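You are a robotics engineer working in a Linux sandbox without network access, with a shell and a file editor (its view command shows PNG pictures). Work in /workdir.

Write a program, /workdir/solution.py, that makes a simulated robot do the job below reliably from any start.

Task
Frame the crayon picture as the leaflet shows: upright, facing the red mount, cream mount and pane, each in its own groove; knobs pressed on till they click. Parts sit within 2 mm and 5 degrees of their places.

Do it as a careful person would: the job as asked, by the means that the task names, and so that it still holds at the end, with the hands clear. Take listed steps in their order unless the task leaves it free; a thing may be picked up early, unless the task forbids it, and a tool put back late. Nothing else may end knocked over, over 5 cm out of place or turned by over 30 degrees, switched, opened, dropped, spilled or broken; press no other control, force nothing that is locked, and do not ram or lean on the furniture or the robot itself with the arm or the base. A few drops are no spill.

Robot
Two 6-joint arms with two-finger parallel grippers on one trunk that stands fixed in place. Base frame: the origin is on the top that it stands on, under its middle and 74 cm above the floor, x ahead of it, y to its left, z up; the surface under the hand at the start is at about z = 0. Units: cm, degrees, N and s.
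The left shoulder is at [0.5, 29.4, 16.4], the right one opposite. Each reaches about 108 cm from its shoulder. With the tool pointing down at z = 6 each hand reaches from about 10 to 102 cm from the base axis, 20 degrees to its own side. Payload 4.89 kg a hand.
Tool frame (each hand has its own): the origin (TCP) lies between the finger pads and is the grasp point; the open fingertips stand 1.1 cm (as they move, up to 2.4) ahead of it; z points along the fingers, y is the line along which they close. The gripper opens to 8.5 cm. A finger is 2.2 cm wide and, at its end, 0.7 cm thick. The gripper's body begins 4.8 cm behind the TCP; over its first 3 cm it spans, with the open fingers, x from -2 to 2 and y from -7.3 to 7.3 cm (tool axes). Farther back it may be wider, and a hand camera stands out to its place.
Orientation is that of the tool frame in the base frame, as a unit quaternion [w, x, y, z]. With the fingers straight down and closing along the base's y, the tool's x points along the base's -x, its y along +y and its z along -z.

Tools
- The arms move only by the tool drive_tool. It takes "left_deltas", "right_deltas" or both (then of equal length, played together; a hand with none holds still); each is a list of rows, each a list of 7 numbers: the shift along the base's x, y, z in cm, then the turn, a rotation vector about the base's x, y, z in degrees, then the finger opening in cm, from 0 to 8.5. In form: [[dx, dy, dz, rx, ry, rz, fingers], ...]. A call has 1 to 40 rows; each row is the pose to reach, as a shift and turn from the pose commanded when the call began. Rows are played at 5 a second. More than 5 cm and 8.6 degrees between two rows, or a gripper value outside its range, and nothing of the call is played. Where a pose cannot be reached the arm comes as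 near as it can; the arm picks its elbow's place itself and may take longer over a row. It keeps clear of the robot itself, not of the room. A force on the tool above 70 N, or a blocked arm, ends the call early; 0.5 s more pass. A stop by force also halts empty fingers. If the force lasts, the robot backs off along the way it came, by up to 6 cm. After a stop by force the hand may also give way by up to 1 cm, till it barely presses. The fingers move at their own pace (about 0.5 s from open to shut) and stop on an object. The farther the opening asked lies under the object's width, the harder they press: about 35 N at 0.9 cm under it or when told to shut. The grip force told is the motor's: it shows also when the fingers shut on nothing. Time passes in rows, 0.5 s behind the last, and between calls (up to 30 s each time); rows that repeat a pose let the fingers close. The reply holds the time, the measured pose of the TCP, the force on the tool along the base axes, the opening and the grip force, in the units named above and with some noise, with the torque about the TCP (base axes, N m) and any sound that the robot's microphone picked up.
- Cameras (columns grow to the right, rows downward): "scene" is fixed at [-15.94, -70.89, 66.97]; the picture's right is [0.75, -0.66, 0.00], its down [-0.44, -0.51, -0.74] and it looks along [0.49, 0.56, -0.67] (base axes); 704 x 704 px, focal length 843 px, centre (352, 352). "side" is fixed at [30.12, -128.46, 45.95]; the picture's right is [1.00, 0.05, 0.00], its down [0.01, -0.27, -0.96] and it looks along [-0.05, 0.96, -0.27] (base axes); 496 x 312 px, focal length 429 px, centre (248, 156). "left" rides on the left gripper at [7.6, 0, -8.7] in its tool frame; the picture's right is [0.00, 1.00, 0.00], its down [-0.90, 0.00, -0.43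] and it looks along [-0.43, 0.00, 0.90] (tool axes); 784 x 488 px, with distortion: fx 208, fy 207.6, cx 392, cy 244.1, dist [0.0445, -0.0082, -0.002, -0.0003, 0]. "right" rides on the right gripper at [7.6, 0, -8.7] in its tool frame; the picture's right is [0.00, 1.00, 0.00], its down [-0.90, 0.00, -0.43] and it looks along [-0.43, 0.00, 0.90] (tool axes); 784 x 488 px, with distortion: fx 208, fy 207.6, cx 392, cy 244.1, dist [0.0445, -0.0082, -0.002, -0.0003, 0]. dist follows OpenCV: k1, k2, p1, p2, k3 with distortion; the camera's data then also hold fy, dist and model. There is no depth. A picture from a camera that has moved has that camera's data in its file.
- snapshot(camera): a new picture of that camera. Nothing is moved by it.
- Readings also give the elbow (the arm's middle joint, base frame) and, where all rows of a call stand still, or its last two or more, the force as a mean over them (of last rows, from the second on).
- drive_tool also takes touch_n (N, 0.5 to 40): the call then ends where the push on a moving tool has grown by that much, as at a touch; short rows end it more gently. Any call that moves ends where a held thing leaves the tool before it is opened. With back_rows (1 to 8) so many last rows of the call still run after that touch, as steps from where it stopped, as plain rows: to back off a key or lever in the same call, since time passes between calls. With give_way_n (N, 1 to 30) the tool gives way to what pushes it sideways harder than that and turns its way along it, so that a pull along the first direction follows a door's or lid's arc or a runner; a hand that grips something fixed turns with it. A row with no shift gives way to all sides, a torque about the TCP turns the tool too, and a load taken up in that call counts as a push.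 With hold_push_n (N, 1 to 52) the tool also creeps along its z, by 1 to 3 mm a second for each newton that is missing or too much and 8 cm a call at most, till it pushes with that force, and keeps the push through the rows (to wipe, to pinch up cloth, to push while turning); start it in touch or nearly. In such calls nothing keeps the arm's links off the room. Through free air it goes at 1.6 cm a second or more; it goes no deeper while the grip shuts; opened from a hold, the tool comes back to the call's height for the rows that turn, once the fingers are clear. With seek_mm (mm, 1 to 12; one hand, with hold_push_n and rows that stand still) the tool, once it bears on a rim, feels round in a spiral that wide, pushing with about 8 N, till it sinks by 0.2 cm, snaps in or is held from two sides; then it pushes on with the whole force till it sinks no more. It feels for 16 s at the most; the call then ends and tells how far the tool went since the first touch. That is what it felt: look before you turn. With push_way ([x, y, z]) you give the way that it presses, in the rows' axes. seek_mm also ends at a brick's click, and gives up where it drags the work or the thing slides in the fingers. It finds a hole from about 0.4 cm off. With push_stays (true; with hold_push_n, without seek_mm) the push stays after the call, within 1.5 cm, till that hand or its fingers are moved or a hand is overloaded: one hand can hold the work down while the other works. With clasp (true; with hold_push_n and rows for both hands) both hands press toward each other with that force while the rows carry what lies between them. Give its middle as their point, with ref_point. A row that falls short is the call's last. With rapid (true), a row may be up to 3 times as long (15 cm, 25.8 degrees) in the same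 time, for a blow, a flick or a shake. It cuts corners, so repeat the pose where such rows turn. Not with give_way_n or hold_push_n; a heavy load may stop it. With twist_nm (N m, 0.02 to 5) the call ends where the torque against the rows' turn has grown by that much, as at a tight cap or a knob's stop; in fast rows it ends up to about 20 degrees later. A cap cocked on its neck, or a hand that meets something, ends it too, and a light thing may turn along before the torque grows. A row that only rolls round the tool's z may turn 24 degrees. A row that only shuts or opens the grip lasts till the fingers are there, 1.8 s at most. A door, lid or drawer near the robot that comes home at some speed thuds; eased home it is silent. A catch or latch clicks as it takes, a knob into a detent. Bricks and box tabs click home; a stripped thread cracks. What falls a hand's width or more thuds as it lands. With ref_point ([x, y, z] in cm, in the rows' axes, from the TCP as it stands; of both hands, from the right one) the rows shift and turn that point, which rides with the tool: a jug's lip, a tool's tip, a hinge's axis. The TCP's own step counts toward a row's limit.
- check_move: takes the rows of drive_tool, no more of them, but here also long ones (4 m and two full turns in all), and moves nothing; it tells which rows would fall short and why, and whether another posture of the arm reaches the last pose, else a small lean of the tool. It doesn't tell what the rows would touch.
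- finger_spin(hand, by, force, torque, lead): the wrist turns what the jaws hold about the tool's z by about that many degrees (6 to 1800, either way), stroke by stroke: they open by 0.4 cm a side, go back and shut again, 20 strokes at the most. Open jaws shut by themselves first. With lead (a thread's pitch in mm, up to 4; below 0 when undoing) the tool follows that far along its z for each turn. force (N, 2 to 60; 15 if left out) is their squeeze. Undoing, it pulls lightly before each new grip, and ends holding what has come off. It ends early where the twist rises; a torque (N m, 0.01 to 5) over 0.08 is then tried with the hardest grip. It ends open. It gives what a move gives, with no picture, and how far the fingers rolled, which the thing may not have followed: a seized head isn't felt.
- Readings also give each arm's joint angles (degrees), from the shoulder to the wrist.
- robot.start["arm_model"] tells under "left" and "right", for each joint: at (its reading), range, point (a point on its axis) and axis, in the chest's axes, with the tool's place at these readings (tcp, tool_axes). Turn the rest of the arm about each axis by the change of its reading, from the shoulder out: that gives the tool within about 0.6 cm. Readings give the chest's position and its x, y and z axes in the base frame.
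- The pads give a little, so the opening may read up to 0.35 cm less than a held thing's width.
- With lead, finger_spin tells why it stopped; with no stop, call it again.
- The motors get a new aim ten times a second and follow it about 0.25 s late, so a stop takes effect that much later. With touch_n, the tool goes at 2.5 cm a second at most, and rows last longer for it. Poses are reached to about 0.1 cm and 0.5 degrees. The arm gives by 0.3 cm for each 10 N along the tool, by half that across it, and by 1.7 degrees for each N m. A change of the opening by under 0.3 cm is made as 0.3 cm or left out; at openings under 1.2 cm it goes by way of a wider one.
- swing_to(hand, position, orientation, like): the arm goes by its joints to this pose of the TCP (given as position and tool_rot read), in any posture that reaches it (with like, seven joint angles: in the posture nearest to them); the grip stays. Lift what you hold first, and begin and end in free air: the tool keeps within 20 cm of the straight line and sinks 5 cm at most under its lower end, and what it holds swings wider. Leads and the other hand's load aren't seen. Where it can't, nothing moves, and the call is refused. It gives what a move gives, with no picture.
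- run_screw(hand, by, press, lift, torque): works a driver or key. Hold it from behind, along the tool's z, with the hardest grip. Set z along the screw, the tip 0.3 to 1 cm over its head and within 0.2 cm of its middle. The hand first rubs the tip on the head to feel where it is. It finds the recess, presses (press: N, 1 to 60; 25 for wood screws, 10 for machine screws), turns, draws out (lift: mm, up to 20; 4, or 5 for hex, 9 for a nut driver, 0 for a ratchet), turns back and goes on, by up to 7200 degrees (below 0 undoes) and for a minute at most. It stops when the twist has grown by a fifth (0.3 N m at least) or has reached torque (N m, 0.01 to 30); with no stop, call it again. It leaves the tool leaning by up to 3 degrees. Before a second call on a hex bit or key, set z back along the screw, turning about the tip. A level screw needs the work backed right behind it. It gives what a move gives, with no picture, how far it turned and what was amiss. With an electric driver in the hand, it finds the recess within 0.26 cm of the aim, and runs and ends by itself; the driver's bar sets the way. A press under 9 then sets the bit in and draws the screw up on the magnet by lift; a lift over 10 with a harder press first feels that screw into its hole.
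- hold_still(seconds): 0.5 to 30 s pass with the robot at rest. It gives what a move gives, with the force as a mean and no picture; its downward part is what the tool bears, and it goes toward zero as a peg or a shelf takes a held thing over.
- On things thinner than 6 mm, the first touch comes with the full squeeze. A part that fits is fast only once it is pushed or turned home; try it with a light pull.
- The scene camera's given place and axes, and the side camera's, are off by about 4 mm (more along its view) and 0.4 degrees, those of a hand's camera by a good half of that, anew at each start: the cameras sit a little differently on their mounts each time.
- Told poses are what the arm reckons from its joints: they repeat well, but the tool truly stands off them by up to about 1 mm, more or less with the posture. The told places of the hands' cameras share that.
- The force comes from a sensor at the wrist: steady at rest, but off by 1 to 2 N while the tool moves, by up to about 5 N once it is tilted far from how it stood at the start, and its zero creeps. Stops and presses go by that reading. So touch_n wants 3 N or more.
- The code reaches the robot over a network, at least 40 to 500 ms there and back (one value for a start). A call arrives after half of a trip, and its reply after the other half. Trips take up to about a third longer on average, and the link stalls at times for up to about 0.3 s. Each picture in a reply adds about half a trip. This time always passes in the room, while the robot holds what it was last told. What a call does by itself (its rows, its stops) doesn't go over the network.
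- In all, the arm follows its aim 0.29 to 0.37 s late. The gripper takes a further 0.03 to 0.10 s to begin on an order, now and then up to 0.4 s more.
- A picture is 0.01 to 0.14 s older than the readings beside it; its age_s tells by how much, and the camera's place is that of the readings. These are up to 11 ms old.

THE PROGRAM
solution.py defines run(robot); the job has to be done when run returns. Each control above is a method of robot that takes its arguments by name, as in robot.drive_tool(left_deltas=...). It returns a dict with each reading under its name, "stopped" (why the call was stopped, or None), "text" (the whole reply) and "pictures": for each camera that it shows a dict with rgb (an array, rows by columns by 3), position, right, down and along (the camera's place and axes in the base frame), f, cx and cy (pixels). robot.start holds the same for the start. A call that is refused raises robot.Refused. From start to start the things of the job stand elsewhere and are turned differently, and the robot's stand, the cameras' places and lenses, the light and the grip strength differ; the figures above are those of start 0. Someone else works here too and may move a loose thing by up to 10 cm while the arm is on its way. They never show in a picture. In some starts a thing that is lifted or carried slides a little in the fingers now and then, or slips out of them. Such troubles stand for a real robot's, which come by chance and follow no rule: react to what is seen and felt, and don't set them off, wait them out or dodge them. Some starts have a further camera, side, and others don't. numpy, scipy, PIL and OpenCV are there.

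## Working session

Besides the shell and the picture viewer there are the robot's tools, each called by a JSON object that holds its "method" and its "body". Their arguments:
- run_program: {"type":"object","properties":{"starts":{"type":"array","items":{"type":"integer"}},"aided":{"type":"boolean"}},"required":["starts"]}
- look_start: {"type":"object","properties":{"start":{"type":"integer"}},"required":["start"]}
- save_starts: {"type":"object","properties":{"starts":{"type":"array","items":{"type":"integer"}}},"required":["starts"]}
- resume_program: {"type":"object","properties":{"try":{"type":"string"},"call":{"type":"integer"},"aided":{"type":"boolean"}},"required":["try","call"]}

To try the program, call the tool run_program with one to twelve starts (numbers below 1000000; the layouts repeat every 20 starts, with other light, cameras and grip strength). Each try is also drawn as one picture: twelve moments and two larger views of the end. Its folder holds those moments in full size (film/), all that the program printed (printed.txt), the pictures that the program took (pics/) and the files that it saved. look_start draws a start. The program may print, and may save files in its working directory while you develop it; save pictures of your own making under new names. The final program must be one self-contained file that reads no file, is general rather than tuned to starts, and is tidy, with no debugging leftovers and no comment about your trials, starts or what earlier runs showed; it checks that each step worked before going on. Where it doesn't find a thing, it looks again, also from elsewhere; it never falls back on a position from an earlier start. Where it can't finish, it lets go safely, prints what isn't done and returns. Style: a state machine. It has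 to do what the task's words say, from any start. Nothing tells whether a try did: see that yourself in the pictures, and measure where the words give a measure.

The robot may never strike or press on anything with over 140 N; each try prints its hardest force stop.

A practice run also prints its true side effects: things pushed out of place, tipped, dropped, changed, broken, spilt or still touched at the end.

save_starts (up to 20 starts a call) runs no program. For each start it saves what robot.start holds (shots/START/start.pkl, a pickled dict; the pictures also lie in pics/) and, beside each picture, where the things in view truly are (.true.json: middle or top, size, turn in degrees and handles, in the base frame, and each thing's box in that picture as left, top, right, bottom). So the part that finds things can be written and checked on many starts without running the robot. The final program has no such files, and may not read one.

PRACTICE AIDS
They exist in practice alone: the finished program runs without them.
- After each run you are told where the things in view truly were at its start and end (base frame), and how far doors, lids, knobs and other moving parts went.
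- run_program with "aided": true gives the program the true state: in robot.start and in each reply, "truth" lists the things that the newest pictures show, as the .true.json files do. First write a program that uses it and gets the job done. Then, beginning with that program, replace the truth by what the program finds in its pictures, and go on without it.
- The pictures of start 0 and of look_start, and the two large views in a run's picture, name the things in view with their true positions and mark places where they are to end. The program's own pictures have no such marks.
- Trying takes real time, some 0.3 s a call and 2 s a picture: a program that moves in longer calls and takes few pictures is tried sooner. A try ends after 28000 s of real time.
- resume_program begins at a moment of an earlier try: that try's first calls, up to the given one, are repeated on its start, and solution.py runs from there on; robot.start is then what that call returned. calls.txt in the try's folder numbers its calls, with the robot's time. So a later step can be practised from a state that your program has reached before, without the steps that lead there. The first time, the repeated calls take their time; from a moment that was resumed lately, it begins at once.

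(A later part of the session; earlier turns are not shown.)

```bash
cd /workdir && cat src/f_rig.py; cat dev.py; cat tmp/v3.py; cat lg.sh sm.sh; cat devsrc/drop.py
```

```text
# --------------------------------------------------------------------------
# Moving and looking
# --------------------------------------------------------------------------

ROOM_MARGIN, LOAD_MARGIN, OWN_MARGIN, ARM_MARGIN = 1.2, 0.5, 4.3, 4.0
FARTHEST_X = 68.0
DOWN = turn(y=180)
PARKING = ((46, 33, 40), (52, 38, 42), (54, 46, 44), (44, 52, 42), (40, 28, 46), (30, 62, 42), (40, 34, 56))


def split_pose(pose):
    """A tool pose as x, y, z, the two parts of its swing from straight down, and its yaw."""
    axis = np.cross(-UP, pose[:3, 2])
    swing = axis[:2] / max(np.linalg.norm(axis), 1e-9) * np.degrees(np.arccos(np.clip(-pose[2, 2], -1, 1)))
    return np.r_[pose[:3, 3], swing, yaw_of(turn(*-swing) @ pose @ inverse(DOWN))]


def join_pose(values):
    return rigid(values[:3]) @ turn(*values[3:5]) @ turn(z=values[5]) @ DOWN


def strides(waypoints, shift_step, turn_step):
    """Tool poses along a chain of split poses, easing in and out of each leg."""
    poses = []
    for start, end in zip(waypoints, waypoints[1:]):
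        size = max(np.linalg.norm((end - start)[:3]) / shift_step,
                   (np.linalg.norm((end - start)[3:5]) + abs(end[5] - start[5])) / turn_step)
        if size > 1e-3:
            speeds = np.r_[0.5, np.ones(int(size)), 0.5]
            poses += [join_pose(start + (end - start) * t) for t in np.cumsum(speeds) / speeds.sum()]
    return poses


def shortest_chain(nodes, passable):
    """The shortest chain of split poses from the first to the second with only passable legs, or None."""
    legs = nodes[:, None] - nodes[None]
    efforts, passed = np.linalg.norm(legs[..., :3], axis=-1) + np.linalg.norm(legs[..., 3:], axis=-1) / 6 + 3, set()
    for _ in range(150):
        previous, chain = csgraph.dijkstra(efforts, indices=0, return_predecessors=True)[1], [1]
        while chain[0] > 0:
            chain.insert(0, previous[chain[0]])
        if chain[0] < 0:
            break
        for leg in zip(chain, chain[1:]):
            if leg not in passed and not passable(nodes[list(leg)]):
                efforts[leg] = np.inf
                break
            passed.add(leg)
        else:
            return nodes[chain]
    return None


def parkings(hand):
    return [hand_pose((x, SIDE[hand] * y, z), 0) for x, y, z in PARKING]


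def with_sag(load, pads):
    """A load's spheres with a margin, and again as far down as it may slide between the pads."""
    sag = np.clip((load[:, 2] + load[:, 3]).max() - pads[:, 2].min(), 0, 3)
    return np.vstack([load + (0, 0, -depth, LOAD_MARGIN) for depth in (0, sag)])


class Rig:
    """The robot with its latest readings, and what is known of the things around it."""

    def __init__(self, robot):
        self.robot, self.reading, self.things, self.clicks = robot, robot.start, [], 0
        self.mounts = {hand: Mount() for hand in HANDS}
        self.grips = {hand: min(self.opening(hand), 8.5) for hand in HANDS}
        self.shoulders = {hand: np.add(robot.start["arm_model"][hand]["point"][0], robot.start["chest position"])
                          for hand in HANDS}

    # Readings

    def tool(self, hand):
        w, x, y, z = self.reading[hand + "_tool_rot"]
        return rigid(self.reading[hand + "_position"], Rotation.from_quat([x, y, z, w]).as_matrix())

    def tools(self):
        return {hand: self.tool(hand) for hand in HANDS}

    def opening(self, hand):
        return self.reading[hand + "_grip_width"]

    def load(self, hand):
        return next((thing for thing in self.things if thing.parent == hand), None)

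    def look(self, hand):
        picture = self.robot.snapshot(camera=hand)["pictures"][hand]
        axes = Rotation.from_matrix(np.c_[picture["right"], picture["down"], picture["along"]]).as_matrix()
        tools = self.tools()
        tools[hand][:3, :3] = axes @ CAMERA_MOUNT[:3, :3].T
        return View(picture, hand, tools, {h: self.opening(h) for h in HANDS}, self.mounts[hand])

    # Plain moves

    def rows(self, hand, poses, start):
        return [[float(v) for v in (*(pose[:3, 3] - start[:3, 3]), *rotvec(pose[:3, :3] @ start[:3, :3].T),
                                    self.grips[hand])] for pose in poses]

    def drive(self, hand, poses, grip=None, **options):
        """Play the poses; returns why the robot stopped early, or None."""
        if grip is not None:
            self.grips[hand] = grip
        poses, start = list(poses) + [poses[-1]], self.tool(hand)
        while poses:
            turned = [np.linalg.norm(gap(start, pose)[3:]) > 160 for pose in poses[:40]]
            count = turned.index(True) if any(turned) else len(turned)
            self.reading = self.robot.drive_tool(**{hand + "_deltas": self.rows(hand, poses[:count], start)}, **options)
            self.clicks += bool(re.search(r"heard:.*(snap|click)", self.reading["text"]))
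            if self.reading["stopped"]:
                return self.reading["stopped"]
            poses, start = poses[count:], poses[count - 1]
        return None

    def straight(self, hand, goal, step=1.5, **options):
        """Go in a straight line, step cm a row."""
        start, end = split_pose(self.tool(hand)), split_pose(goal)
        end[5] = start[5] + wrap(end[5] - start[5])
        return self.drive(hand, strides([start, end], step, 4) or [goal], **options)

    def settle(self, hand, goal, point=(0, 0, 0)):
        """Take out the little by which a move misses its goal, at a point given in the tool frame."""
        for roll_limit in (0.3, 0.3) + (0.5,) * 5:
            tool = self.tool(hand)
            miss = carry(goal, point) - carry(tool, point)
            if np.any(np.abs(gap(tool, goal)[3:]) > (0.5, 0.5, roll_limit)):
                self.straight(hand, goal)
            elif np.abs(miss * (1, 1, 0.4)).max() > 0.05:
                self.drive(hand, [shift(*0.7 * miss) @ tool])
            else:
                break

    def lower(self, hand, depth, step, force):
        """Go straight down, step cm a row; True if a touch of that force ended the move."""
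        count = int(np.ceil(max(depth, 0.01) / step))
        poses = [shift(z=-depth * (row + 1) / count) @ self.tool(hand) for row in range(count)]
        return self.drive(hand, poses, touch_n=force) is not None

    def lift(self, hand, height, step=1.0, **options):
        return self.straight(hand, shift(z=height) @ self.tool(hand), step, **options)

    def back_off(self, hand, distance, **options):
        return self.straight(hand, self.tool(hand) @ shift(z=-distance), 1.0, **options)

    def resting_force(self, hand):
        self.reading = self.robot.hold_still(seconds=0.6)
        return np.array(self.reading[hand + "_ft_force"])

    def set_grip(self, hand, opening):
        self.drive(hand, [self.tool(hand)] * 3, opening)

    # Moves that keep clear of things

    def posture(self, hand, tool=None, opening=None):
        return Posture(self.shoulders[hand], self.tool(hand) if tool is None else tool,
                       self.opening(hand) if opening is None else opening)

    def others(self, hand, tool=None):
        """Spheres over the other arm and what it holds, as it stands or with its tool at a pose."""
        other, load = OTHER[hand], self.load(OTHER[hand])
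        tool = self.tool(other) if tool is None else tool
        posture = self.posture(other, tool)
        held = [place_spheres(tool @ load.pose, load.shape.spheres())] if load else []
        return np.vstack([posture.spheres, posture.pads] + held)

    def room(self, spheres, but=None):
        """How far the spheres are from the table and from all things that no hand holds."""
        gaps = [box_gap(spheres, thing.world(), thing.shape.bulk) for thing in self.things
                if thing is not but and thing.parent not in HANDS]
        return min(gaps + [(spheres[:, 2] - spheres[:, 3]).min()])

    def clearance(self, hand, tool, opening, others=None, load=None, working_on=None, margin=ROOM_MARGIN):
        """The room to spare (cm) with the tool at a pose; load is spheres in the tool frame.

        The hand may touch the thing that it is working on, and its pads are then left out.
        """
        posture = self.posture(hand, tool, opening)
        if not posture.reached:
            return -99.0
        links = np.vstack([posture.root[4:], posture.middle]) + (0, 0, 0, margin)
        end = (posture.end if working_on else np.vstack([posture.end, posture.pads])) + (0, 0, 0, margin)
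        body = np.vstack([posture.spheres, posture.pads])
        spare = [posture.own_gap() - OWN_MARGIN, FARTHEST_X - (body[:, 0] + body[:, 3]).max()]
        if load is not None:
            load = place_spheres(tool, load)
            spare.append(sphere_gap(load, posture.root) - 2.0)
            body = np.vstack([body, load])
            end = end if working_on else np.vstack([end, with_sag(load, posture.pads)])
        spare.append(sphere_gap(body, TRUNK))
        if others is not None:
            spare.append(sphere_gap(body, others) - ARM_MARGIN)
        if working_on and working_on.parent not in HANDS:
            spare.append(box_gap(links, working_on.world(), working_on.shape.bulk))
        return min(spare + [self.room(np.vstack([links, end]), working_on)])

    def route(self, hand, goal, opening=None, other_tool=None):
        """A chain of split poses that leads the hand clear of everything to goal, or None."""
        opening = max(self.opening(hand), opening or 0)
        others, thing = self.others(hand, other_tool), self.load(hand)
        load = place_spheres(thing.pose, thing.shape.spheres()) if thing else None
        start, end = split_pose(self.tool(hand)), split_pose(goal)
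        first, last = self.posture(hand), self.posture(hand, goal)
        sweep = SIDE[hand] * (last.heading - first.heading) - (last.roll - first.roll)
        end[5] = start[5] + sweep + wrap(end[5] - start[5] - sweep)

        def spare(pose):
            return self.clearance(hand, pose, opening, others, load)

        ends = [(pose, max(spare(pose), -5.0)) for pose in (self.tool(hand), goal)]
        if ends[1][1] < -0.6:
            return None

        def free(pose):
            """Straight above a tight end, the way may be as tight as there."""
            aside = [np.linalg.norm((pose - at)[:2, 3]) + np.linalg.norm(gap(at, pose)[3:]) / 8 for at, _ in ends]
            return spare(pose) >= min(0.0, *(room + 0.5 * away for (_, room), away in zip(ends, aside))) - 0.1

        def passable(leg):
            poses = strides(leg, 1.5, 6)
            return all(free(pose) for first in (2, 0, 4, 1, 3) for pose in poses[first::5])

        chance, nodes = np.random.default_rng(1), [start, end]
        risen = [np.r_[at[:2], max(start[2], end[2]) + rise, at[3:]]
                 for at in (start, end) for rise in (0, 2, 5, 8, 13, 19, 26)]
        loose = chance.normal(np.linspace(start, end, 70) + (0, 0, 7, 0, 0, 0), (10, 10, 7, 6, 6, 15))
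        for more in ([], risen, loose):
            nodes += [node for node in more if free(join_pose(node))]
            if (chain := shortest_chain(np.array(nodes), passable)) is not None:
                return chain
        return None

    def travel(self, hand, goal, grip=None):
        """Go to a pose through free air; False if there is no clear way."""
        chain = self.route(hand, goal, grip)
        if chain is None:
            return False
        pace = (2.5, 6.0) if self.load(hand) else (4.0, 8.0)
        stopped = self.drive(hand, strides(chain, *pace) or [goal], grip)
        off = gap(self.tool(hand), goal)
        if stopped or np.linalg.norm(off[:3]) > 0.6 or np.linalg.norm(off[3:]) > 2:
            raise Trouble(f"the {hand} arm did not arrive ({stopped or 'it fell short'})")
        return True

    def travel_to_any(self, hand, goals, grip=None):
        return any(self.travel(hand, goal, grip) for goal in goals)

    def reach(self, hand, goals, grip=None):
        """Go to the first pose with a clear way, if need be after the other hand has made room; returns its index."""
        for index, goal in enumerate(goals):
            if self.travel(hand, goal, grip):
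                return index
            for aside in parkings(OTHER[hand]):
                if self.route(hand, goal, grip, aside) is not None and self.travel(OTHER[hand], aside):
                    if self.travel(hand, goal, grip):
                        return index
        raise Trouble(f"the {hand} arm has no clear way")

    def park(self, hand, keep_off=()):
        """Take a hand out of the way, and off the other arm's postures that are to come."""
        if self.step_aside(hand, keep_off):
            return
        if self.load(OTHER[hand]) or not (self.step_aside(OTHER[hand]) and self.step_aside(hand, keep_off)):
            raise Trouble(f"the {hand} arm has no clear way aside")

    def step_aside(self, hand, keep_off=()):
        others = np.vstack([self.others(hand)] + [posture.spheres for posture in keep_off])
        poses = [pose for pose in parkings(hand) if self.clearance(hand, pose, 8.5) > 0]
        poses.sort(key=lambda pose: -min(sphere_gap(self.posture(hand, pose).spheres, others), 9))
        return self.travel_to_any(hand, poses)

    def vantages(self, hand, points, facings, distance, keep_off=None):
        """Clear poses, best first, whose camera sees all the points from about one of the facings."""
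        chance, count, centre = np.random.default_rng(2), 12000, np.mean(points, axis=0)
        facings = np.array(facings, float) / np.linalg.norm(facings, axis=1, keepdims=True)
        wanted = facings[chance.integers(len(facings), size=count)]
        ways = wanted + chance.normal(0, 1, (count, 3)) * chance.uniform(0.05, 0.5, (count, 1))
        ways /= np.linalg.norm(ways, axis=1, keepdims=True)
        ranges = distance * chance.uniform(0.9, 1.5, count)
        swings = chance.normal(0, 1, (count, 3)) * (1, 1, 0) * chance.uniform(0, 30, (count, 1))
        yaws = chance.uniform(-180, 180, (count, 1)) * UP
        axes = (Rotation.from_rotvec(swings, degrees=True) * Rotation.from_rotvec(yaws, degrees=True)).as_matrix()
        axes = axes @ DOWN[:3, :3]
        eyes = centre + ways * ranges[:, None]
        seen = (np.array(points)[None] - eyes[:, None]) @ (axes @ CAMERA_MOUNT[:3, :3])
        across, down = (seen[..., i] / np.maximum(seen[..., 2], 1e-6) for i in (0, 1))
        fits = np.all((np.abs(across) < 1.2) & (down > -0.95) & (down < 0.08), axis=1)
        cost = (np.degrees(np.arccos(np.clip(np.sum(ways * wanted, 1), -1, 1))) + 40 * ranges / distance
                + 0.3 * np.linalg.norm(swings, axis=1) + 10 * np.abs(across).max(1))
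        others = self.others(hand) if keep_off is None else keep_off
        order = np.flatnonzero(fits)[np.argsort(cost[fits])]
        poses = (rigid(eyes[index] - axes[index] @ CAMERA_MOUNT[:3, 3], axes[index]) for index in order[:1500])
        return itertools.islice((pose for pose in poses if abs(self.posture(hand, pose).roll) < 150
                                 and self.clearance(hand, pose, self.opening(hand), others) > 1.5), 8)
import pickle,glob,json,os
src=''.join(open(f).read() for f in sorted(glob.glob(os.environ.get('SRC','/workdir/src')+'/*.py')))
_ALL='/workdir/tmp/all%s.py'%('_o' if 'SRC' in os.environ else ''); open(_ALL,'w').write(src)
exec(compile(src,_ALL,'exec'))
np.set_printoptions(precision=3,suppress=True,linewidth=200)
def camT(c):
    M=np.c_[c['right'],c['down'],c['along']]
    return rigid(c['position'],Rotation.from_matrix(M).as_matrix())
def qT(p,q): return rigid(p,Rotation.from_quat([q[1],q[2],q[3],q[0]]).as_matrix())
def overlay(view,fitted,things=(),scale=2,crop=None,width=1.5):
    im=cv2.resize(view.rgb[...,::-1].astype(np.uint8),None,fx=scale,fy=scale,interpolation=cv2.INTER_CUBIC)
    pts=[]
    for th in fitted:
        t=Trace(view,th,things,6)
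        if not len(t.points): continue
        a,w=t.match(width)
        for o,n,ww in zip(t.origin,t.normal,w):
            p=(o+0.5)*scale-0.5; d=np.array([n[1],-n[0]])*scale*0.8
            cv2.line(im,tuple(((p-d)*16).astype(int).tolist()),tuple(((p+d)*16).astype(int).tolist()),(0,255,0) if ww>0.4 else (0,0,255),1,cv2.LINE_AA,4)
        pts.append(t.origin)
    if crop=='auto' and pts:
        P=np.vstack(pts); lo=np.maximum(P.min(0)-15,0).astype(int); hi=(P.max(0)+15).astype(int); crop=(*lo,*hi)
    if crop is not None and crop!='auto': im=im[int(crop[1]*scale):int(crop[3]*scale),int(crop[0]*scale):int(crop[2]*scale)]
    return im
def tile(ims,cols,out='/workdir/tmp/a.png',size=None):
    if size:
        ims=[cv2.resize(i,None,fx=min(size[0]/i.shape[1],size[1]/i.shape[0]),fy=min(size[0]/i.shape[1],size[1]/i.shape[0]),interpolation=cv2.INTER_AREA) for i in ims]
    H=max(i.shape[0] for i in ims);W=max(i.shape[1] for i in ims)
    ims=[cv2.copyMakeBorder(i,0,H-i.shape[0],0,W-i.shape[1],0) for i in ims]
    while len(ims)%cols: ims.append(np.zeros_like(ims[0]))
    cv2.imwrite(out,np.vstack([np.hstack(ims[r:r+cols]) for r in range(0,len(ims),cols)]))
def fitdims(make,x0,things_of,views,iters=6,width=1.0,others=()):
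    """joint fit of shape dimensions (numeric) and poses"""
    x=np.array(x0,float)
    for it in range(iters):
        sh=make(x)
        for t in things_of: t.shape=sh
        refine(things_of,views,list(things_of)+list(others),(width,))
        unk=list(things_of)+[v.offset for v in views]+list({id(v.mount):v.mount for v in views}.values())
        unk=[u for u in unk if u.sigma.any()]
        sig=np.concatenate([u.sigma for u in unk]); free=sig>0
        J=[];A=[];W=[]
        for v in views:
            for th in things_of:
                th.shape=sh
                t=Trace(v,th,list(things_of)+list(others),6)
                if not len(t.points): continue
                eye=inverse(v.seen(th))[:3,3]
                E=sh.edges(eye); e=E[t.edge]; al=np.linalg.norm(t.points-e[:,0],axis=1)/np.linalg.norm(e[:,1]-e[:,0],axis=1)
                cols=[]
                for k in range(len(x)):
                    x2=x.copy();x2[k]+=1e-5;E2=make(x2).edges(eye)
                    if len(E2)!=len(E): cols.append(np.zeros(len(al)));continue
                    e2=E2[t.edge];p2=e2[:,0]+(e2[:,1]-e2[:,0])*al[:,None]
                    c=np.sum((v.pixels(carry(v.seen(th),p2))-t.origin)*t.normal,1)*1e5
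                    cols.append(np.where(np.abs(c)<500,c,0))
                a,w=t.match(width)
                J.append(np.c_[t.slopes(unk)[:,free],np.array(cols).T]);A.append(a);W.append(w*t.weight/0.49)
        J=np.vstack(J);A=np.concatenate(A);W=np.concatenate(W)
        off=np.r_[np.concatenate([gap(u.guess,u.pose) for u in unk])[free],np.zeros(len(x))]
        pr=np.r_[sig[free]**-2,np.full(len(x),10.)]
        N=J.T@(J*W[:,None])+np.diag(pr); st=np.linalg.solve(N,J.T@(W*A)-off*pr)
        x+=st[-len(x):]; s=np.zeros(len(sig)); s[free]=st[:-len(x)]
        for u,o in zip(unk,s.reshape(-1,6)): u.pose=u.pose@nudge(o)
    print('dims',x,'sd',np.sqrt(np.diag(np.linalg.inv(N)))[-len(x):],'rms',np.sqrt(np.average(A**2,weights=W)))
    return x
def truth_things(T):
    out=[]
    for t in T:
        n,c,y=t['name'],t['centre'],t['yaw']; z=t['foot_top_z'][0]
        if 'foot' in n: out.append(Thing('foot',flat(c[0],c[1],0,y)))
        elif 'post' in n: out.append(Thing('post',flat(c[0],c[1],z,y)))
        elif 'rail' in n: out.append(Thing('rail',flat(c[0],c[1],z,y)))
        elif 'knob' in n: out.append(Thing('knob',flat(c[0],c[1],z,y)))
        elif 'board' in n: out.append(Thing('board',flat(c[0],c[1],0,y)))
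        elif 'leaflet' in n: out.append(Thing('leaflet',flat(c[0],c[1],0,y+90)@shift(-9.65)))
        else:
            k='red mount' if 'red' in n else 'cream mount' if 'cream' in n else 'pane' if 'pane' in n else 'picture'
            out.append(Thing(k,flat(*c,y)@turn(x=-t['tilt'])@shift(z=-6.04)))
    return out
def load_start(i):
    s=pickle.load(open(f'/workdir/shots/{i}/start.pkl','rb')); T={}
    for f in sorted(glob.glob(f'/workdir/shots/{i}/pics/*.true.json')):
        for t in json.load(open(f))['things']: T[(t['name'],tuple(t['centre']))]=t
    tools={h:qT(s[h+'_position'],s[h+'_tool_rot']) for h in HANDS}
    V={h:View(s['pictures'][h],h,tools,{h:8.5 for h in HANDS},Unknown(CAMERA_MOUNT)) for h in HANDS}
    return s,truth_things(T.values()),V
def load_views(d):
    out,truth=pickle.load(open(d+'/views.pkl','rb'))
    m={h:Unknown(CAMERA_MOUNT) for h in HANDS}
    n=int(d.split('start')[-1])%20
    return [View(p,h,t,o,m[h]) for p,h,t,o in out],load_start(n)[1]

class Run:
    def __init__(s,d):
        s.d=d if '/' in d else glob.glob('/workdir/runs/*'+d)[-1]
        s.V,s.F=pickle.load(open(s.d+'/fits.pkl','rb'))
    def grey(s,h):
        G=vars(s).setdefault('G',{})
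        if h not in G:
            V=[s.view(i,grey=False) for i in [i for i,v in enumerate(s.V) if v[1]==h][:2]]; balance(V); G[h]=V[0].mount.grey
        return G[h]
    def view(s,i,off=None,mount=CAMERA_MOUNT,grey=True):
        p,h,t,o=s.V[i]; p=dict(p); p['rgb']=cv2.imdecode(p['png'],1)
        m=Mount(); m.pose=mount; m.expect(np.zeros(6)); m.grey=s.grey(h) if grey else None; v=View(p,h,t,o,m); v.id=i
        if off is not None: v.offset=Unknown(off)
        return v
    def fit(s,k):
        f=s.F[k]; V=[s.view(*v) for v in f['views']]
        T=[Thing(n,p) for n,p,_,_ in f['things']]
        for t,(_,_,par,piv) in zip(T,f['things']): t.parent=T[par] if isinstance(par,int) else par; t.pivot=piv
        return V,T,[T[i] for i in f['fitted']]
    def show(s,ks,scale=2,crop='auto',cols=2,size=(780,490)):
        ims=[]
        for k in ks:
            V,T,Fi=s.fit(k); ims+=[overlay(v,Fi,T,scale,crop) for v in V]
        tile(ims,cols,size=size)
class Fake:
    class Refused(Exception): pass
    def __init__(s,tools=None,openings=None):
        s.T=dict(tools or {'left':hand_pose((46,33,40),0),'right':hand_pose((46,-33,40),0)}); s.O=dict(openings or {'left':8.5,'right':8.5})
        s.start=s.read(); s.start['arm_model']={'left':{'point':[[6,42,0]]},'right':{'point':[[6,-42,0]]}}; s.start['chest position']=[0,0,16.4]
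    def read(s):
        r={'stopped':None,'text':'','time_s':0}
        for h in HANDS:
            q=Rotation.from_matrix(s.T[h][:3,:3]).as_quat(); r[h+'_position']=list(s.T[h][:3,3]); r[h+'_tool_rot']=[q[3],*q[:3]]; r[h+'_grip_width']=s.O[h]; r[h+'_ft_force']=[0,0,0]
        return r
    def hold_still(s,**k): return s.read()
    def drive_tool(s,**k):
        for h in HANDS:
            if h+'_deltas' in k:
                row=k[h+'_deltas'][-1]; s.T[h]=rigid(s.T[h][:3,3]+row[:3],turn(*row[3:6])[:3,:3]@s.T[h][:3,:3]); s.O[h]=row[6]
        return s.read()
import io
def load_job(run,call,state=None):
    S=pickle.load(open(glob.glob('/workdir/runs/*'+run)[-1]+'/states.pkl','rb'))
    n,st,data=[s for s in S if s[0]==call and (state is None or s[1]==state)][0]
    fake=Fake()
    class U(pickle.Unpickler):
        def persistent_load(s,p): return globals()[p[1]] if p[0]=='c' else SHAPES[p[1]] if p[0]=='s' else fake
    job=U(io.BytesIO(data)).load()
    fake.T=job.rig.tools(); fake.O={h:job.rig.opening(h) for h in HANDS}
    return job
from dev import *
import re
R=Run('049_start500'); L=open(R.d+'/log.txt').read().split('\n'); ims=[]
for i,l in enumerate(L):
    if 'FOUND knob' in l:
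        ids=eval(re.search(r'\[[\d, ]+\]',L[i-1]).group(0)); c=np.array(re.search(r'\[(.*?)\]',l).group(1).split(),float)
        for k in (ids+[None]*3)[:3]:
            if k is None: ims.append(np.zeros((200,200,3),np.uint8)); continue
            v=R.view(k); p=v.pixels(carry(inverse(v.camera()),c))
            im=cv2.getRectSubPix(v.rgb[...,::-1].astype(np.uint8),(66,66),tuple(map(float,p)))
            im=cv2.resize(im,(200,200),interpolation=cv2.INTER_CUBIC); cv2.putText(im,'%d'%k,(2,14),0,0.5,(0,255,255)); ims.append(im)
tile(ims,9)
#!/bin/bash
# usage: lg.sh run [from-regex] [to-regex]
d=$(ls -d /workdir/runs/*$1 | tail -1)
sed -n "/${2:-SURVEY}/,/${3:-NOTHING}/p" $d/log.txt | grep -v "drive.*{} miss" | sed 's/  */ /g; s/\[ /[/g; s/-0\. /0 /g; s/0\. /0 /g; s/STOP stopped in row/STOP/; s/ hand): the force on the tool changed by as much as was asked.*/) touch/' | cut -c1-${W:-190}
#!/bin/bash
# summary of troubles and recoveries
for r in "$@"; do echo "#### $r"; d=$(ls -d /workdir/runs/*$r | tail -1)
grep -E "INDUCED|TROUBLE|FOUND|== (SET_DOWN|HAND_OVER|SLIDE|SCOOP|PRY|EXAMINE|UNLOAD|PRESS rail)|direct False|Traceback|Error" $d/log.txt | sed 's/  */ /g; s/\[ /[/g; s/-0\. /0 /g; s/ 0\. / 0 /g' | cut -c1-${W:-200}; done
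DROP_PARTS=()   # indices of parts to drop once, at a random fraction of the carry
_drive0=Rig.drive; _CARRYING=[False]; _DROPPED=set(); FRACTION=None
_carry0=Job.carry
def _carry(self):
    _CARRYING[0]=True
    try: return _carry0(self)
    finally: _CARRYING[0]=False
Job.carry=_carry
def _dropping(self,hand,poses,grip=None,**o):
    j=_JOB[0]; k=len(j.frame.parts) if j.frame else -1
    if _CARRYING[0] and k in DROP_PARTS and k not in _DROPPED and self.load(hand) and len(poses)>6:
        _DROPPED.add(k)
        f=FRACTION or np.random.default_rng(int(abs(j.frame.foot.pose[0,3])*1000)+k).uniform(0,1)
        d=np.r_[0,np.cumsum([np.linalg.norm((a-b)[:2,3])+0.25 for a,b in zip(poses,poses[1:])])]
        n=int(np.clip(np.searchsorted(d,f*d[-1]),2,len(poses)-1))
        if n>30: _drive0(self,hand,poses[:n-8]); poses=poses[n-8:]; n=8
        rows=self.rows(hand,poses[:n+2],self.tool(hand))
        for r in rows[n-1:]: r[6]=j.width+1.5
        self.reading=self.robot.drive_tool(**{hand+'_deltas':rows})
        _log('  INDUCED DROP',j.part.name,'%.2f'%f,(poses[n-1]@j.part.pose)[:3,3])
        return 'dropped'
    return _drive0(self,hand,poses,grip,**o)
Rig.drive=_dropping
```

```bash
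cd /workdir && ls runs | tail -15; W=200 ./lg.sh 049_start500 | sed -n '1,400p' | grep -n "STATE\|print\|fit" | sed -n '60,200p' | cut -c1-220
```

```text
048_start319
048_start421
048_start442
049_start500
049_start501
049_start502
049_start503
049_start504
049_start505
049_start506
049_start507
049_start508
049_start509
049_start510
049_start511
149: 336.4 fit#183 red mount [38, 39] 0.86 moved [0.05 0.01 -0.04 1.81 -0.38 2.31]
150: 336.4 fit#186 red mount [38, 39] 0.71 moved [-0.01 -0.03 0.05 -0.33 -0.33 -0.18]
151: 336.4 fit#189 red mount [38, 39] 0.69 moved [-0.01 -0.01 -0.06 -0.31 0.18 2.37]
152: 336.4 fit#192 red mount [38, 39] 0.62 moved [0.01 0.02 0.08 1.6 -0.51 -1.62]
153: 336.4 fit#195 red mount [38, 39] 0.71 moved [0.04 0.02 0.09 -2.37 -0.38 -2.69]
154: 336.4 fit#198 red mount [38, 39] 0.69 moved [-0.06 -0.04 0.06 1.57 -0.28 1.89]
155: 336.4 fit#201 red mount [38, 39] 0.86 moved [0.05 -0.01 -0.04 -0.18 -0.4 -0.08]
156: 336.4 fit#204 red mount [38, 39] 0.84 moved [0 0.02 -0.08 -2.2 -0.3 2.16]
157: 336.4 fit#207 red mount [38, 39] 0.86 moved [0.05 -0.01 -0.03 1.78 -0.4 -2.56]
158: 336.4 fit#210 red mount [38, 39] 0.74 moved [0.14 0.08 -0.05 -2.33 -0.59 -2.22]
159: 336.4 fit#213 red mount [38, 39] 0.86 moved [0.05 0.01 -0.04 1.81 -0.38 2.31]
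160: 336.4 fit#217 foot [38, 39] 0.63 moved [-0.01 -0.06 -0.04 0.01 0 0.03]
173: 363.4 fit#224 foot [40] 0.81 moved [0.26 0.03 -0.03 0 0 0.03]
175: 368.2 fit#227 foot [41, 42] 0.79 moved [-0.23 0 0.03 0 0 0.03]
176: 368.2 fit#229 red mount [41, 42] 0.83 moved [0 -0.01 -0.01 0.07 -0.08 -0.02]
177: 368.2 fit#231 red mount [41, 42] 0.45 moved [0 0.03 0.02 -0.11 -0.15 0.06]
178: 368.2 fit#233 red mount [41, 42] 0.50 moved [0.08 0.01 -0.01 -0.06 0.15 -0.05]
179: 368.2 misfit red mount [0 -0.01 -0.01 0.07 -0.08 -0.02]
183: 378.7 fit#236 board [43] 0.93 moved [-0.05 0.04 0 0 0 0 ]
184: 378.7 fit#239 cream mount [43] 0.81 moved [-0.03 -0.02 0 -0.13 0 -0.04]
192: 402.3 fit#243 board [45] 0.91 moved [-0.02 0.07 0 0 0 -0.02]
194: 407.9 fit#246 cream mount [46, 47] 0.68 moved [0.01 0.01 0.05 -0.32 -0.28 0.04]
195: 407.9 fit#249 cream mount [46, 47] 0.68 moved [-0.12 0.01 0.08 -2.4 -0.24 2.49]
196: 407.9 fit#252 cream mount [46, 47] 0.69 moved [0.02 -0.01 0.09 1.92 -0.33 -2.44]
197: 407.9 fit#255 cream mount [46, 47] 0.69 moved [0.01 0 0.08 -2.08 -0.3 -2.44]
198: 407.9 fit#258 cream mount [46, 47] 0.67 moved [-0.12 0.01 0.08 1.86 -0.16 2.33]
199: 407.9 fit#261 cream mount [46, 47] 0.71 moved [0 -0.01 0 -0.24 -0.29 -0.03]
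200: 407.9 fit#264 cream mount [46, 47] 0.74 moved [0.02 0.04 0.2 -2.27 -0.4 2.41]
201: 407.9 fit#267 cream mount [46, 47] 0.74 moved [0.02 -0.06 0.23 1.7 -0.39 -2.58]
202: 407.9 fit#270 cream mount [46, 47] 0.71 moved [0 0.02 0.03 -2.26 -0.31 -2.47]
203: 407.9 fit#273 cream mount [46, 47] 0.74 moved [0.02 -0.05 0.22 1.69 -0.41 2.36]
204: 407.9 fit#276 cream mount [46, 47] 0.76 moved [0.13 -0.02 -0.02 -0.36 -0.39 -0.09]
205: 407.9 fit#279 cream mount [46, 47] 0.74 moved [-0.02 0.05 -0.02 -2.36 -0.33 2.4 ]
206: 407.9 fit#282 cream mount [46, 47] 0.76 moved [0.12 -0.09 -0.07 1.61 -0.36 -2.73]
207: 407.9 fit#285 cream mount [46, 47] 0.76 moved [0.13 0.04 -0.01 -2.39 -0.43 -2.49]
208: 407.9 fit#288 cream mount [46, 47] 0.73 moved [-0.02 -0.07 -0.02 1.5 -0.25 2.1 ]
209: 407.9 fit#292 foot [46, 47] 0.77 moved [0.01 -0.03 -0.01 0 0 -0.04]
216: 414.9 fit#300 cream mount [48, 49] 0.61 moved [0 0 0.02 -0.02 -0.1 0.01]
217: 414.9 fit#303 cream mount [48, 49] 0.58 moved [-0.14 0.01 0.04 -2. -0.01 2.35]
218: 414.9 fit#306 cream mount [48, 49] 0.61 moved [0.01 -0.01 0.04 1.95 -0.18 -2.4 ]
219: 414.9 fit#309 cream mount [48, 49] 0.61 moved [0.01 -0.01 0.06 -2.05 -0.16 -2.44]
220: 414.9 fit#312 cream mount [48, 49] 0.59 moved [-0.14 0.01 0.04 1.99 -0.02 2.32]
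221: 414.9 fit#315 cream mount [48, 49] 0.61 moved [0 0 0.02 -0.02 -0.1 0.01]
222: 414.9 fit#318 cream mount [48, 49] 0.58 moved [-0.14 0.01 0.04 -2. -0.01 2.35]
223: 414.9 fit#321 cream mount [48, 49] 0.61 moved [0.01 -0.01 0.04 1.95 -0.18 -2.4 ]
224: 414.9 fit#324 cream mount [48, 49] 0.61 moved [0.01 -0.01 0.06 -2.05 -0.16 -2.44]
225: 414.9 fit#327 cream mount [48, 49] 0.59 moved [-0.14 0.01 0.04 1.99 -0.02 2.32]
226: 414.9 fit#330 cream mount [48, 49] 0.53 moved [0.11 -0.01 0.01 -0.1 -0.18 -0.08]
227: 414.9 fit#333 cream mount [48, 49] 0.51 moved [-0.13 0.03 0.02 -2.11 -0.14 2.26]
228: 414.9 fit#336 cream mount [48, 49] 0.52 moved [-0.12 -0.06 0.38 1.88 -0.08 -2.63]
229: 414.9 fit#339 cream mount [48, 49] 0.51 moved [-0.08 0.02 0.13 -2.12 0.01 -2.51]
230: 414.9 fit#342 cream mount [48, 49] 0.51 moved [-0.09 -0.05 0.09 1.88 -0.04 2.35]
231: 414.9 fit#346 foot [48, 49] 0.72 moved [0.08 0 -0.02 0 0 0 ]
244: 447.5 fit#353 foot [50] 0.82 moved [0.17 -0.01 -0.04 0 0 -0.01]
246: 452.1 fit#356 foot [51, 52] 0.82 moved [-0.19 -0.01 0.01 0 0 0 ]
247: 452.1 fit#358 cream mount [51, 52] 0.90 moved [0 -0.02 -0.02 0.15 -0.02 0.07]
248: 452.1 fit#360 cream mount [51, 52] 0.46 moved [-0.02 0.01 0.07 -0.11 0.03 0.07]
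249: 452.1 fit#362 cream mount [51, 52] 0.43 moved [0.1 0.04 0 -0.01 0.08 0.11]
250: 452.1 misfit cream mount [0 -0.02 -0.02 0.15 -0.02 0.07]
254: 462.2 fit#365 board [53] 0.93 moved [0.05 -0.02 0 0 0 0.02]
255: 462.2 fit#368 pane [53] 0.88 moved [0.02 -0.07 0 -0.4 0 -0.13]
263: 484.3 fit#372 board [55] 0.91 moved [-0.04 0.05 0 0 0 0 ]
265: 489.9 fit#375 pane [56, 57] 0.63 moved [0 0 -0.01 -0.1 -0.57 -0.07]
266: 489.9 fit#378 pane [56, 57] 0.62 moved [-0.07 0 -0.02 -2.05 -0.55 2.35]
267: 489.9 fit#381 pane [56, 57] 0.62 moved [-0.08 0 -0.09 1.9 -0.5 -2.53]
268: 489.9 fit#384 pane [56, 57] 0.52 moved [0.17 -0.06 -0.33 -0.6 -0.57 -2.6 ]
269: 489.9 fit#387 pane [56, 57] 0.63 moved [-0.07 0 -0.01 1.92 -0.57 2.4 ]
270: 489.9 fit#390 pane [56, 57] 0.61 moved [-0.08 -0.03 0.05 -0.29 -0.09 -0.15]
271: 489.9 fit#393 pane [56, 57] 0.61 moved [-0.19 0.03 0.04 -2.29 0.03 2.35]
272: 489.9 fit#396 pane [56, 57] 0.57 moved [0.02 0.06 0.07 1.84 -0.82 -1.99]
273: 489.9 fit#399 pane [56, 57] 0.56 moved [0.12 -0.01 -0.34 -0.4 -0.17 -2.58]
274: 489.9 fit#402 pane [56, 57] 0.61 moved [-0.19 -0.1 0.06 1.74 0.11 2.26]
275: 489.9 fit#405 pane [56, 57] 0.63 moved [-0.12 -0.05 0.04 -0.38 0.14 -0.16]
276: 489.9 fit#408 pane [56, 57] 0.61 moved [-0.14 0.04 -0.21 -0.24 0.48 2.31]
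277: 489.9 fit#411 pane [56, 57] 0.53 moved [-0.06 -0.05 0.01 2.22 -0.13 -2.37]
278: 489.9 fit#414 pane [56, 57] 0.55 moved [0.03 0.02 -0.41 -0.29 0.19 -2.53]
279: 489.9 fit#417 pane [56, 57] 0.62 moved [-0.15 -0.02 -0.14 -2.05 -0.19 2.39]
280: 489.9 fit#421 foot [56, 57] 0.71 moved [-0.04 -0.02 -0.02 0 0 0.02]
293: 523.7 fit#428 foot [58] 0.83 moved [0.24 0.02 -0.04 0 0 -0.08]
295: 528.6 fit#431 foot [59, 60] 0.82 moved [-0.2 0.02 0.02 0 0 0.13]
296: 528.6 fit#433 pane [59, 60] 0.77 moved [0 -0.05 0.01 0.12 -0.02 0.09]
297: 528.6 fit#435 pane [59, 60] 0.45 moved [0.14 -0.01 -0.02 -0.01 -0.14 0.18]
298: 528.6 fit#437 pane [59, 60] 0.52 moved [0.08 -0.03 0.02 -0.02 0.07 0.03]
299: 528.6 misfit pane [0 -0.05 0.01 0.12 -0.02 0.09]
303: 538.9 fit#440 board [61] 0.79 moved [-0.01 0.08 0 0 0 0.1 ]
304: 538.9 fit#443 rail [61] 0.74 moved [-0.04 -0.02 -0.04 0 0.02 -0.09]
312: 557.7 fit#447 board [63] 0.93 moved [0.02 0.02 0 0 0 0.07]
314: 563.9 fit#450 rail [64, 65] 0.79 moved [0.04 0 0.11 -0.09 0.19 0.08]
315: 563.9 fit#453 rail [64, 65] 0.42 moved [-0.4 0.01 -0.12 -0.04 -0.09 -0.02]
316: 563.9 fit#456 foot [64, 65] 0.90 moved [-0.2 0.12 -0.08 0 0 0.2 ]
323: 568.3 fit#464 rail [66, 67] 0.77 moved [0.01 0 0.08 -0.04 0.13 0.06]
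324: 568.3 fit#467 foot [66, 67] 0.84 moved [-0.13 0.03 -0.02 0 0.01 -0.01]
347: 603.1 fit#475 foot [68, 69] 0.83 moved [0.1 -0.06 0.03 0 0.01 -0.06]
348: 603.1 fit#477 rail [68, 69] 0.77 moved [-0.03 0 -0.1 0.08 0.01 0.17]
349: 603.1 fit#479 rail [68, 69] 0.77 moved [-0.03 0 -0.41 0.15 0 0.17]
350: 603.1 fit#481 rail [68, 69] 0.33 moved [0.02 0 0.38 0.08 0.52 -0.14]
351: 603.1 misfit rail [-0.03 0 -0.1 0.08 0.01 0.17]
355: 615.6 fit#484 board [70] 0.84 moved [0 -0.15 0 0 0 -0.09]
356: 615.6 fit#487 knob [70] 0.63 moved [-0.03 0.02 0 0 0 0 ]
371: 668.0 fit#491 foot [72, 73, 74, 75] 0.83 moved [0.03 0.01 0 0 0 0.08]
372: 668.0 fit#494 foot [72, 73, 74, 75] 0.83 moved [-0.57 0.21 0 0 0 0.08]
373: 668.0 fit#497 foot [72, 73, 74, 75] 0.63 moved [0.43 -0.04 0 0 0 -0.01]
374: 668.0 fit#500 foot [72, 73, 74, 75] 0.40 moved [-0.54 -0.54 0 0 0 -0.09]
375: 668.0 fit#503 foot [72, 73, 74, 75] 0.34 moved [0.09 0.14 0 0 0 2.28]
376: 668.0 fit#506 foot [72, 73, 74, 75] 0.35 moved [-0.33 0.07 0 0 0 -0.59]
377: 668.0 fit#509 foot [72, 73, 74, 75] 0.43 moved [0.14 -0.54 0 0 0 -2.46]
378: 668.0 fit#512 leaflet [72, 73, 74, 75] 0.79 moved [-0.42 0.22 0 0 0 0.03]
379: 668.0 fit#515 leaflet [72, 73, 74, 75] 0.79 moved [-0.06 0.24 0 0 0 0.03]
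380: 668.0 fit#518 leaflet [72, 73, 74, 75] 0.37 moved [-0.47 -0.54 0 0 0 2.93]
381: 668.0 fit#521 leaflet [72, 73, 74, 75] 0.32 moved [0.53 1.47 0 0 0 2.95]
382: 668.0 fit#524 leaflet [72, 73, 74, 75] 0.25 moved [-0.38 -0.63 0 0 0 2.9 ]
383: 668.0 fit#527 leaflet [72, 73, 74, 75] 0.43 moved [0.11 0.55 0 0 0 5.96]
384: 668.0 fit#530 board [72, 73, 74, 75] 0.90 moved [0.01 0.14 0 0 0 -0.05]
385: 668.0 fit#533 board [72, 73, 74, 75] 0.90 moved [0.25 -0.29 0 0 0 -0.05]
386: 668.0 fit#536 board [72, 73, 74, 75] 0.50 moved [-0.02 -0.22 0 0 0 -0.05]
387: 668.0 fit#539 board [72, 73, 74, 75] 0.50 moved [0.88 -0.26 0 0 0 6. ]
388: 668.0 fit#542 board [72, 73, 74, 75] 0.89 moved [0.02 -0.03 0 0 0 0.05]
389: 668.0 fit#545 board [72, 73, 74, 75] 0.89 moved [0.57 -0.19 0 0 0 0.05]
390: 668.0 fit#548 board [72, 73, 74, 75] 0.53 moved [-0.08 -0.15 0 0 0 -2.92]
391: 668.0 fit#551 board [72, 73, 74, 75] 0.55 moved [0.58 -0.43 0 0 0 -2.98]
392: 686.1 fit#553 knob [72, 73, 74, 75, 76, 77, 78] 0.61 moved [0.13 -0.03 0.25 2.18 -2.18 -0.08]
393: 686.1 fit#555 knob [72, 73, 74, 75, 76, 77, 78] 0.59 moved [0.01 0.13 0.07 0 0.05 -0.09]
394: 686.1 fit#557 knob [72, 73, 74, 75, 76, 77, 78] 0.55 moved [-0.07 -0.09 0.34 -0.98 2.81 -0.04]
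395: 686.1 fit#559 knob [72, 73, 74, 75, 76, 77, 78] 0.00 moved [0.04 0.36 -0.23 -0.31 0.2 -0.04]
396: 686.1 fit#561 knob [72, 73, 74, 75, 76, 77, 78] 0.00 moved [-0.09 -0.05 -0.13 0.03 -0.23 0.01]
397: 717.3 fit#564 knob [79, 80, 81] 0.46 moved [-0.06 0 0.09 1.05 -2.68 0.02]
398: 717.3 fit#567 knob [79, 80, 81] 0.71 moved [-0.13 -0.02 -0.47 0.96 1.88 0 ]
399: 717.3 fit#570 knob [79, 80, 81] 0.47 moved [-0.06 0.02 0.01 -3.7 -5.26 0.15]
400: 717.3 fit#573 knob [79, 80, 81] 0.42 moved [-0.05 0.05 0.01 -6.46 -2.28 -0.06]
```

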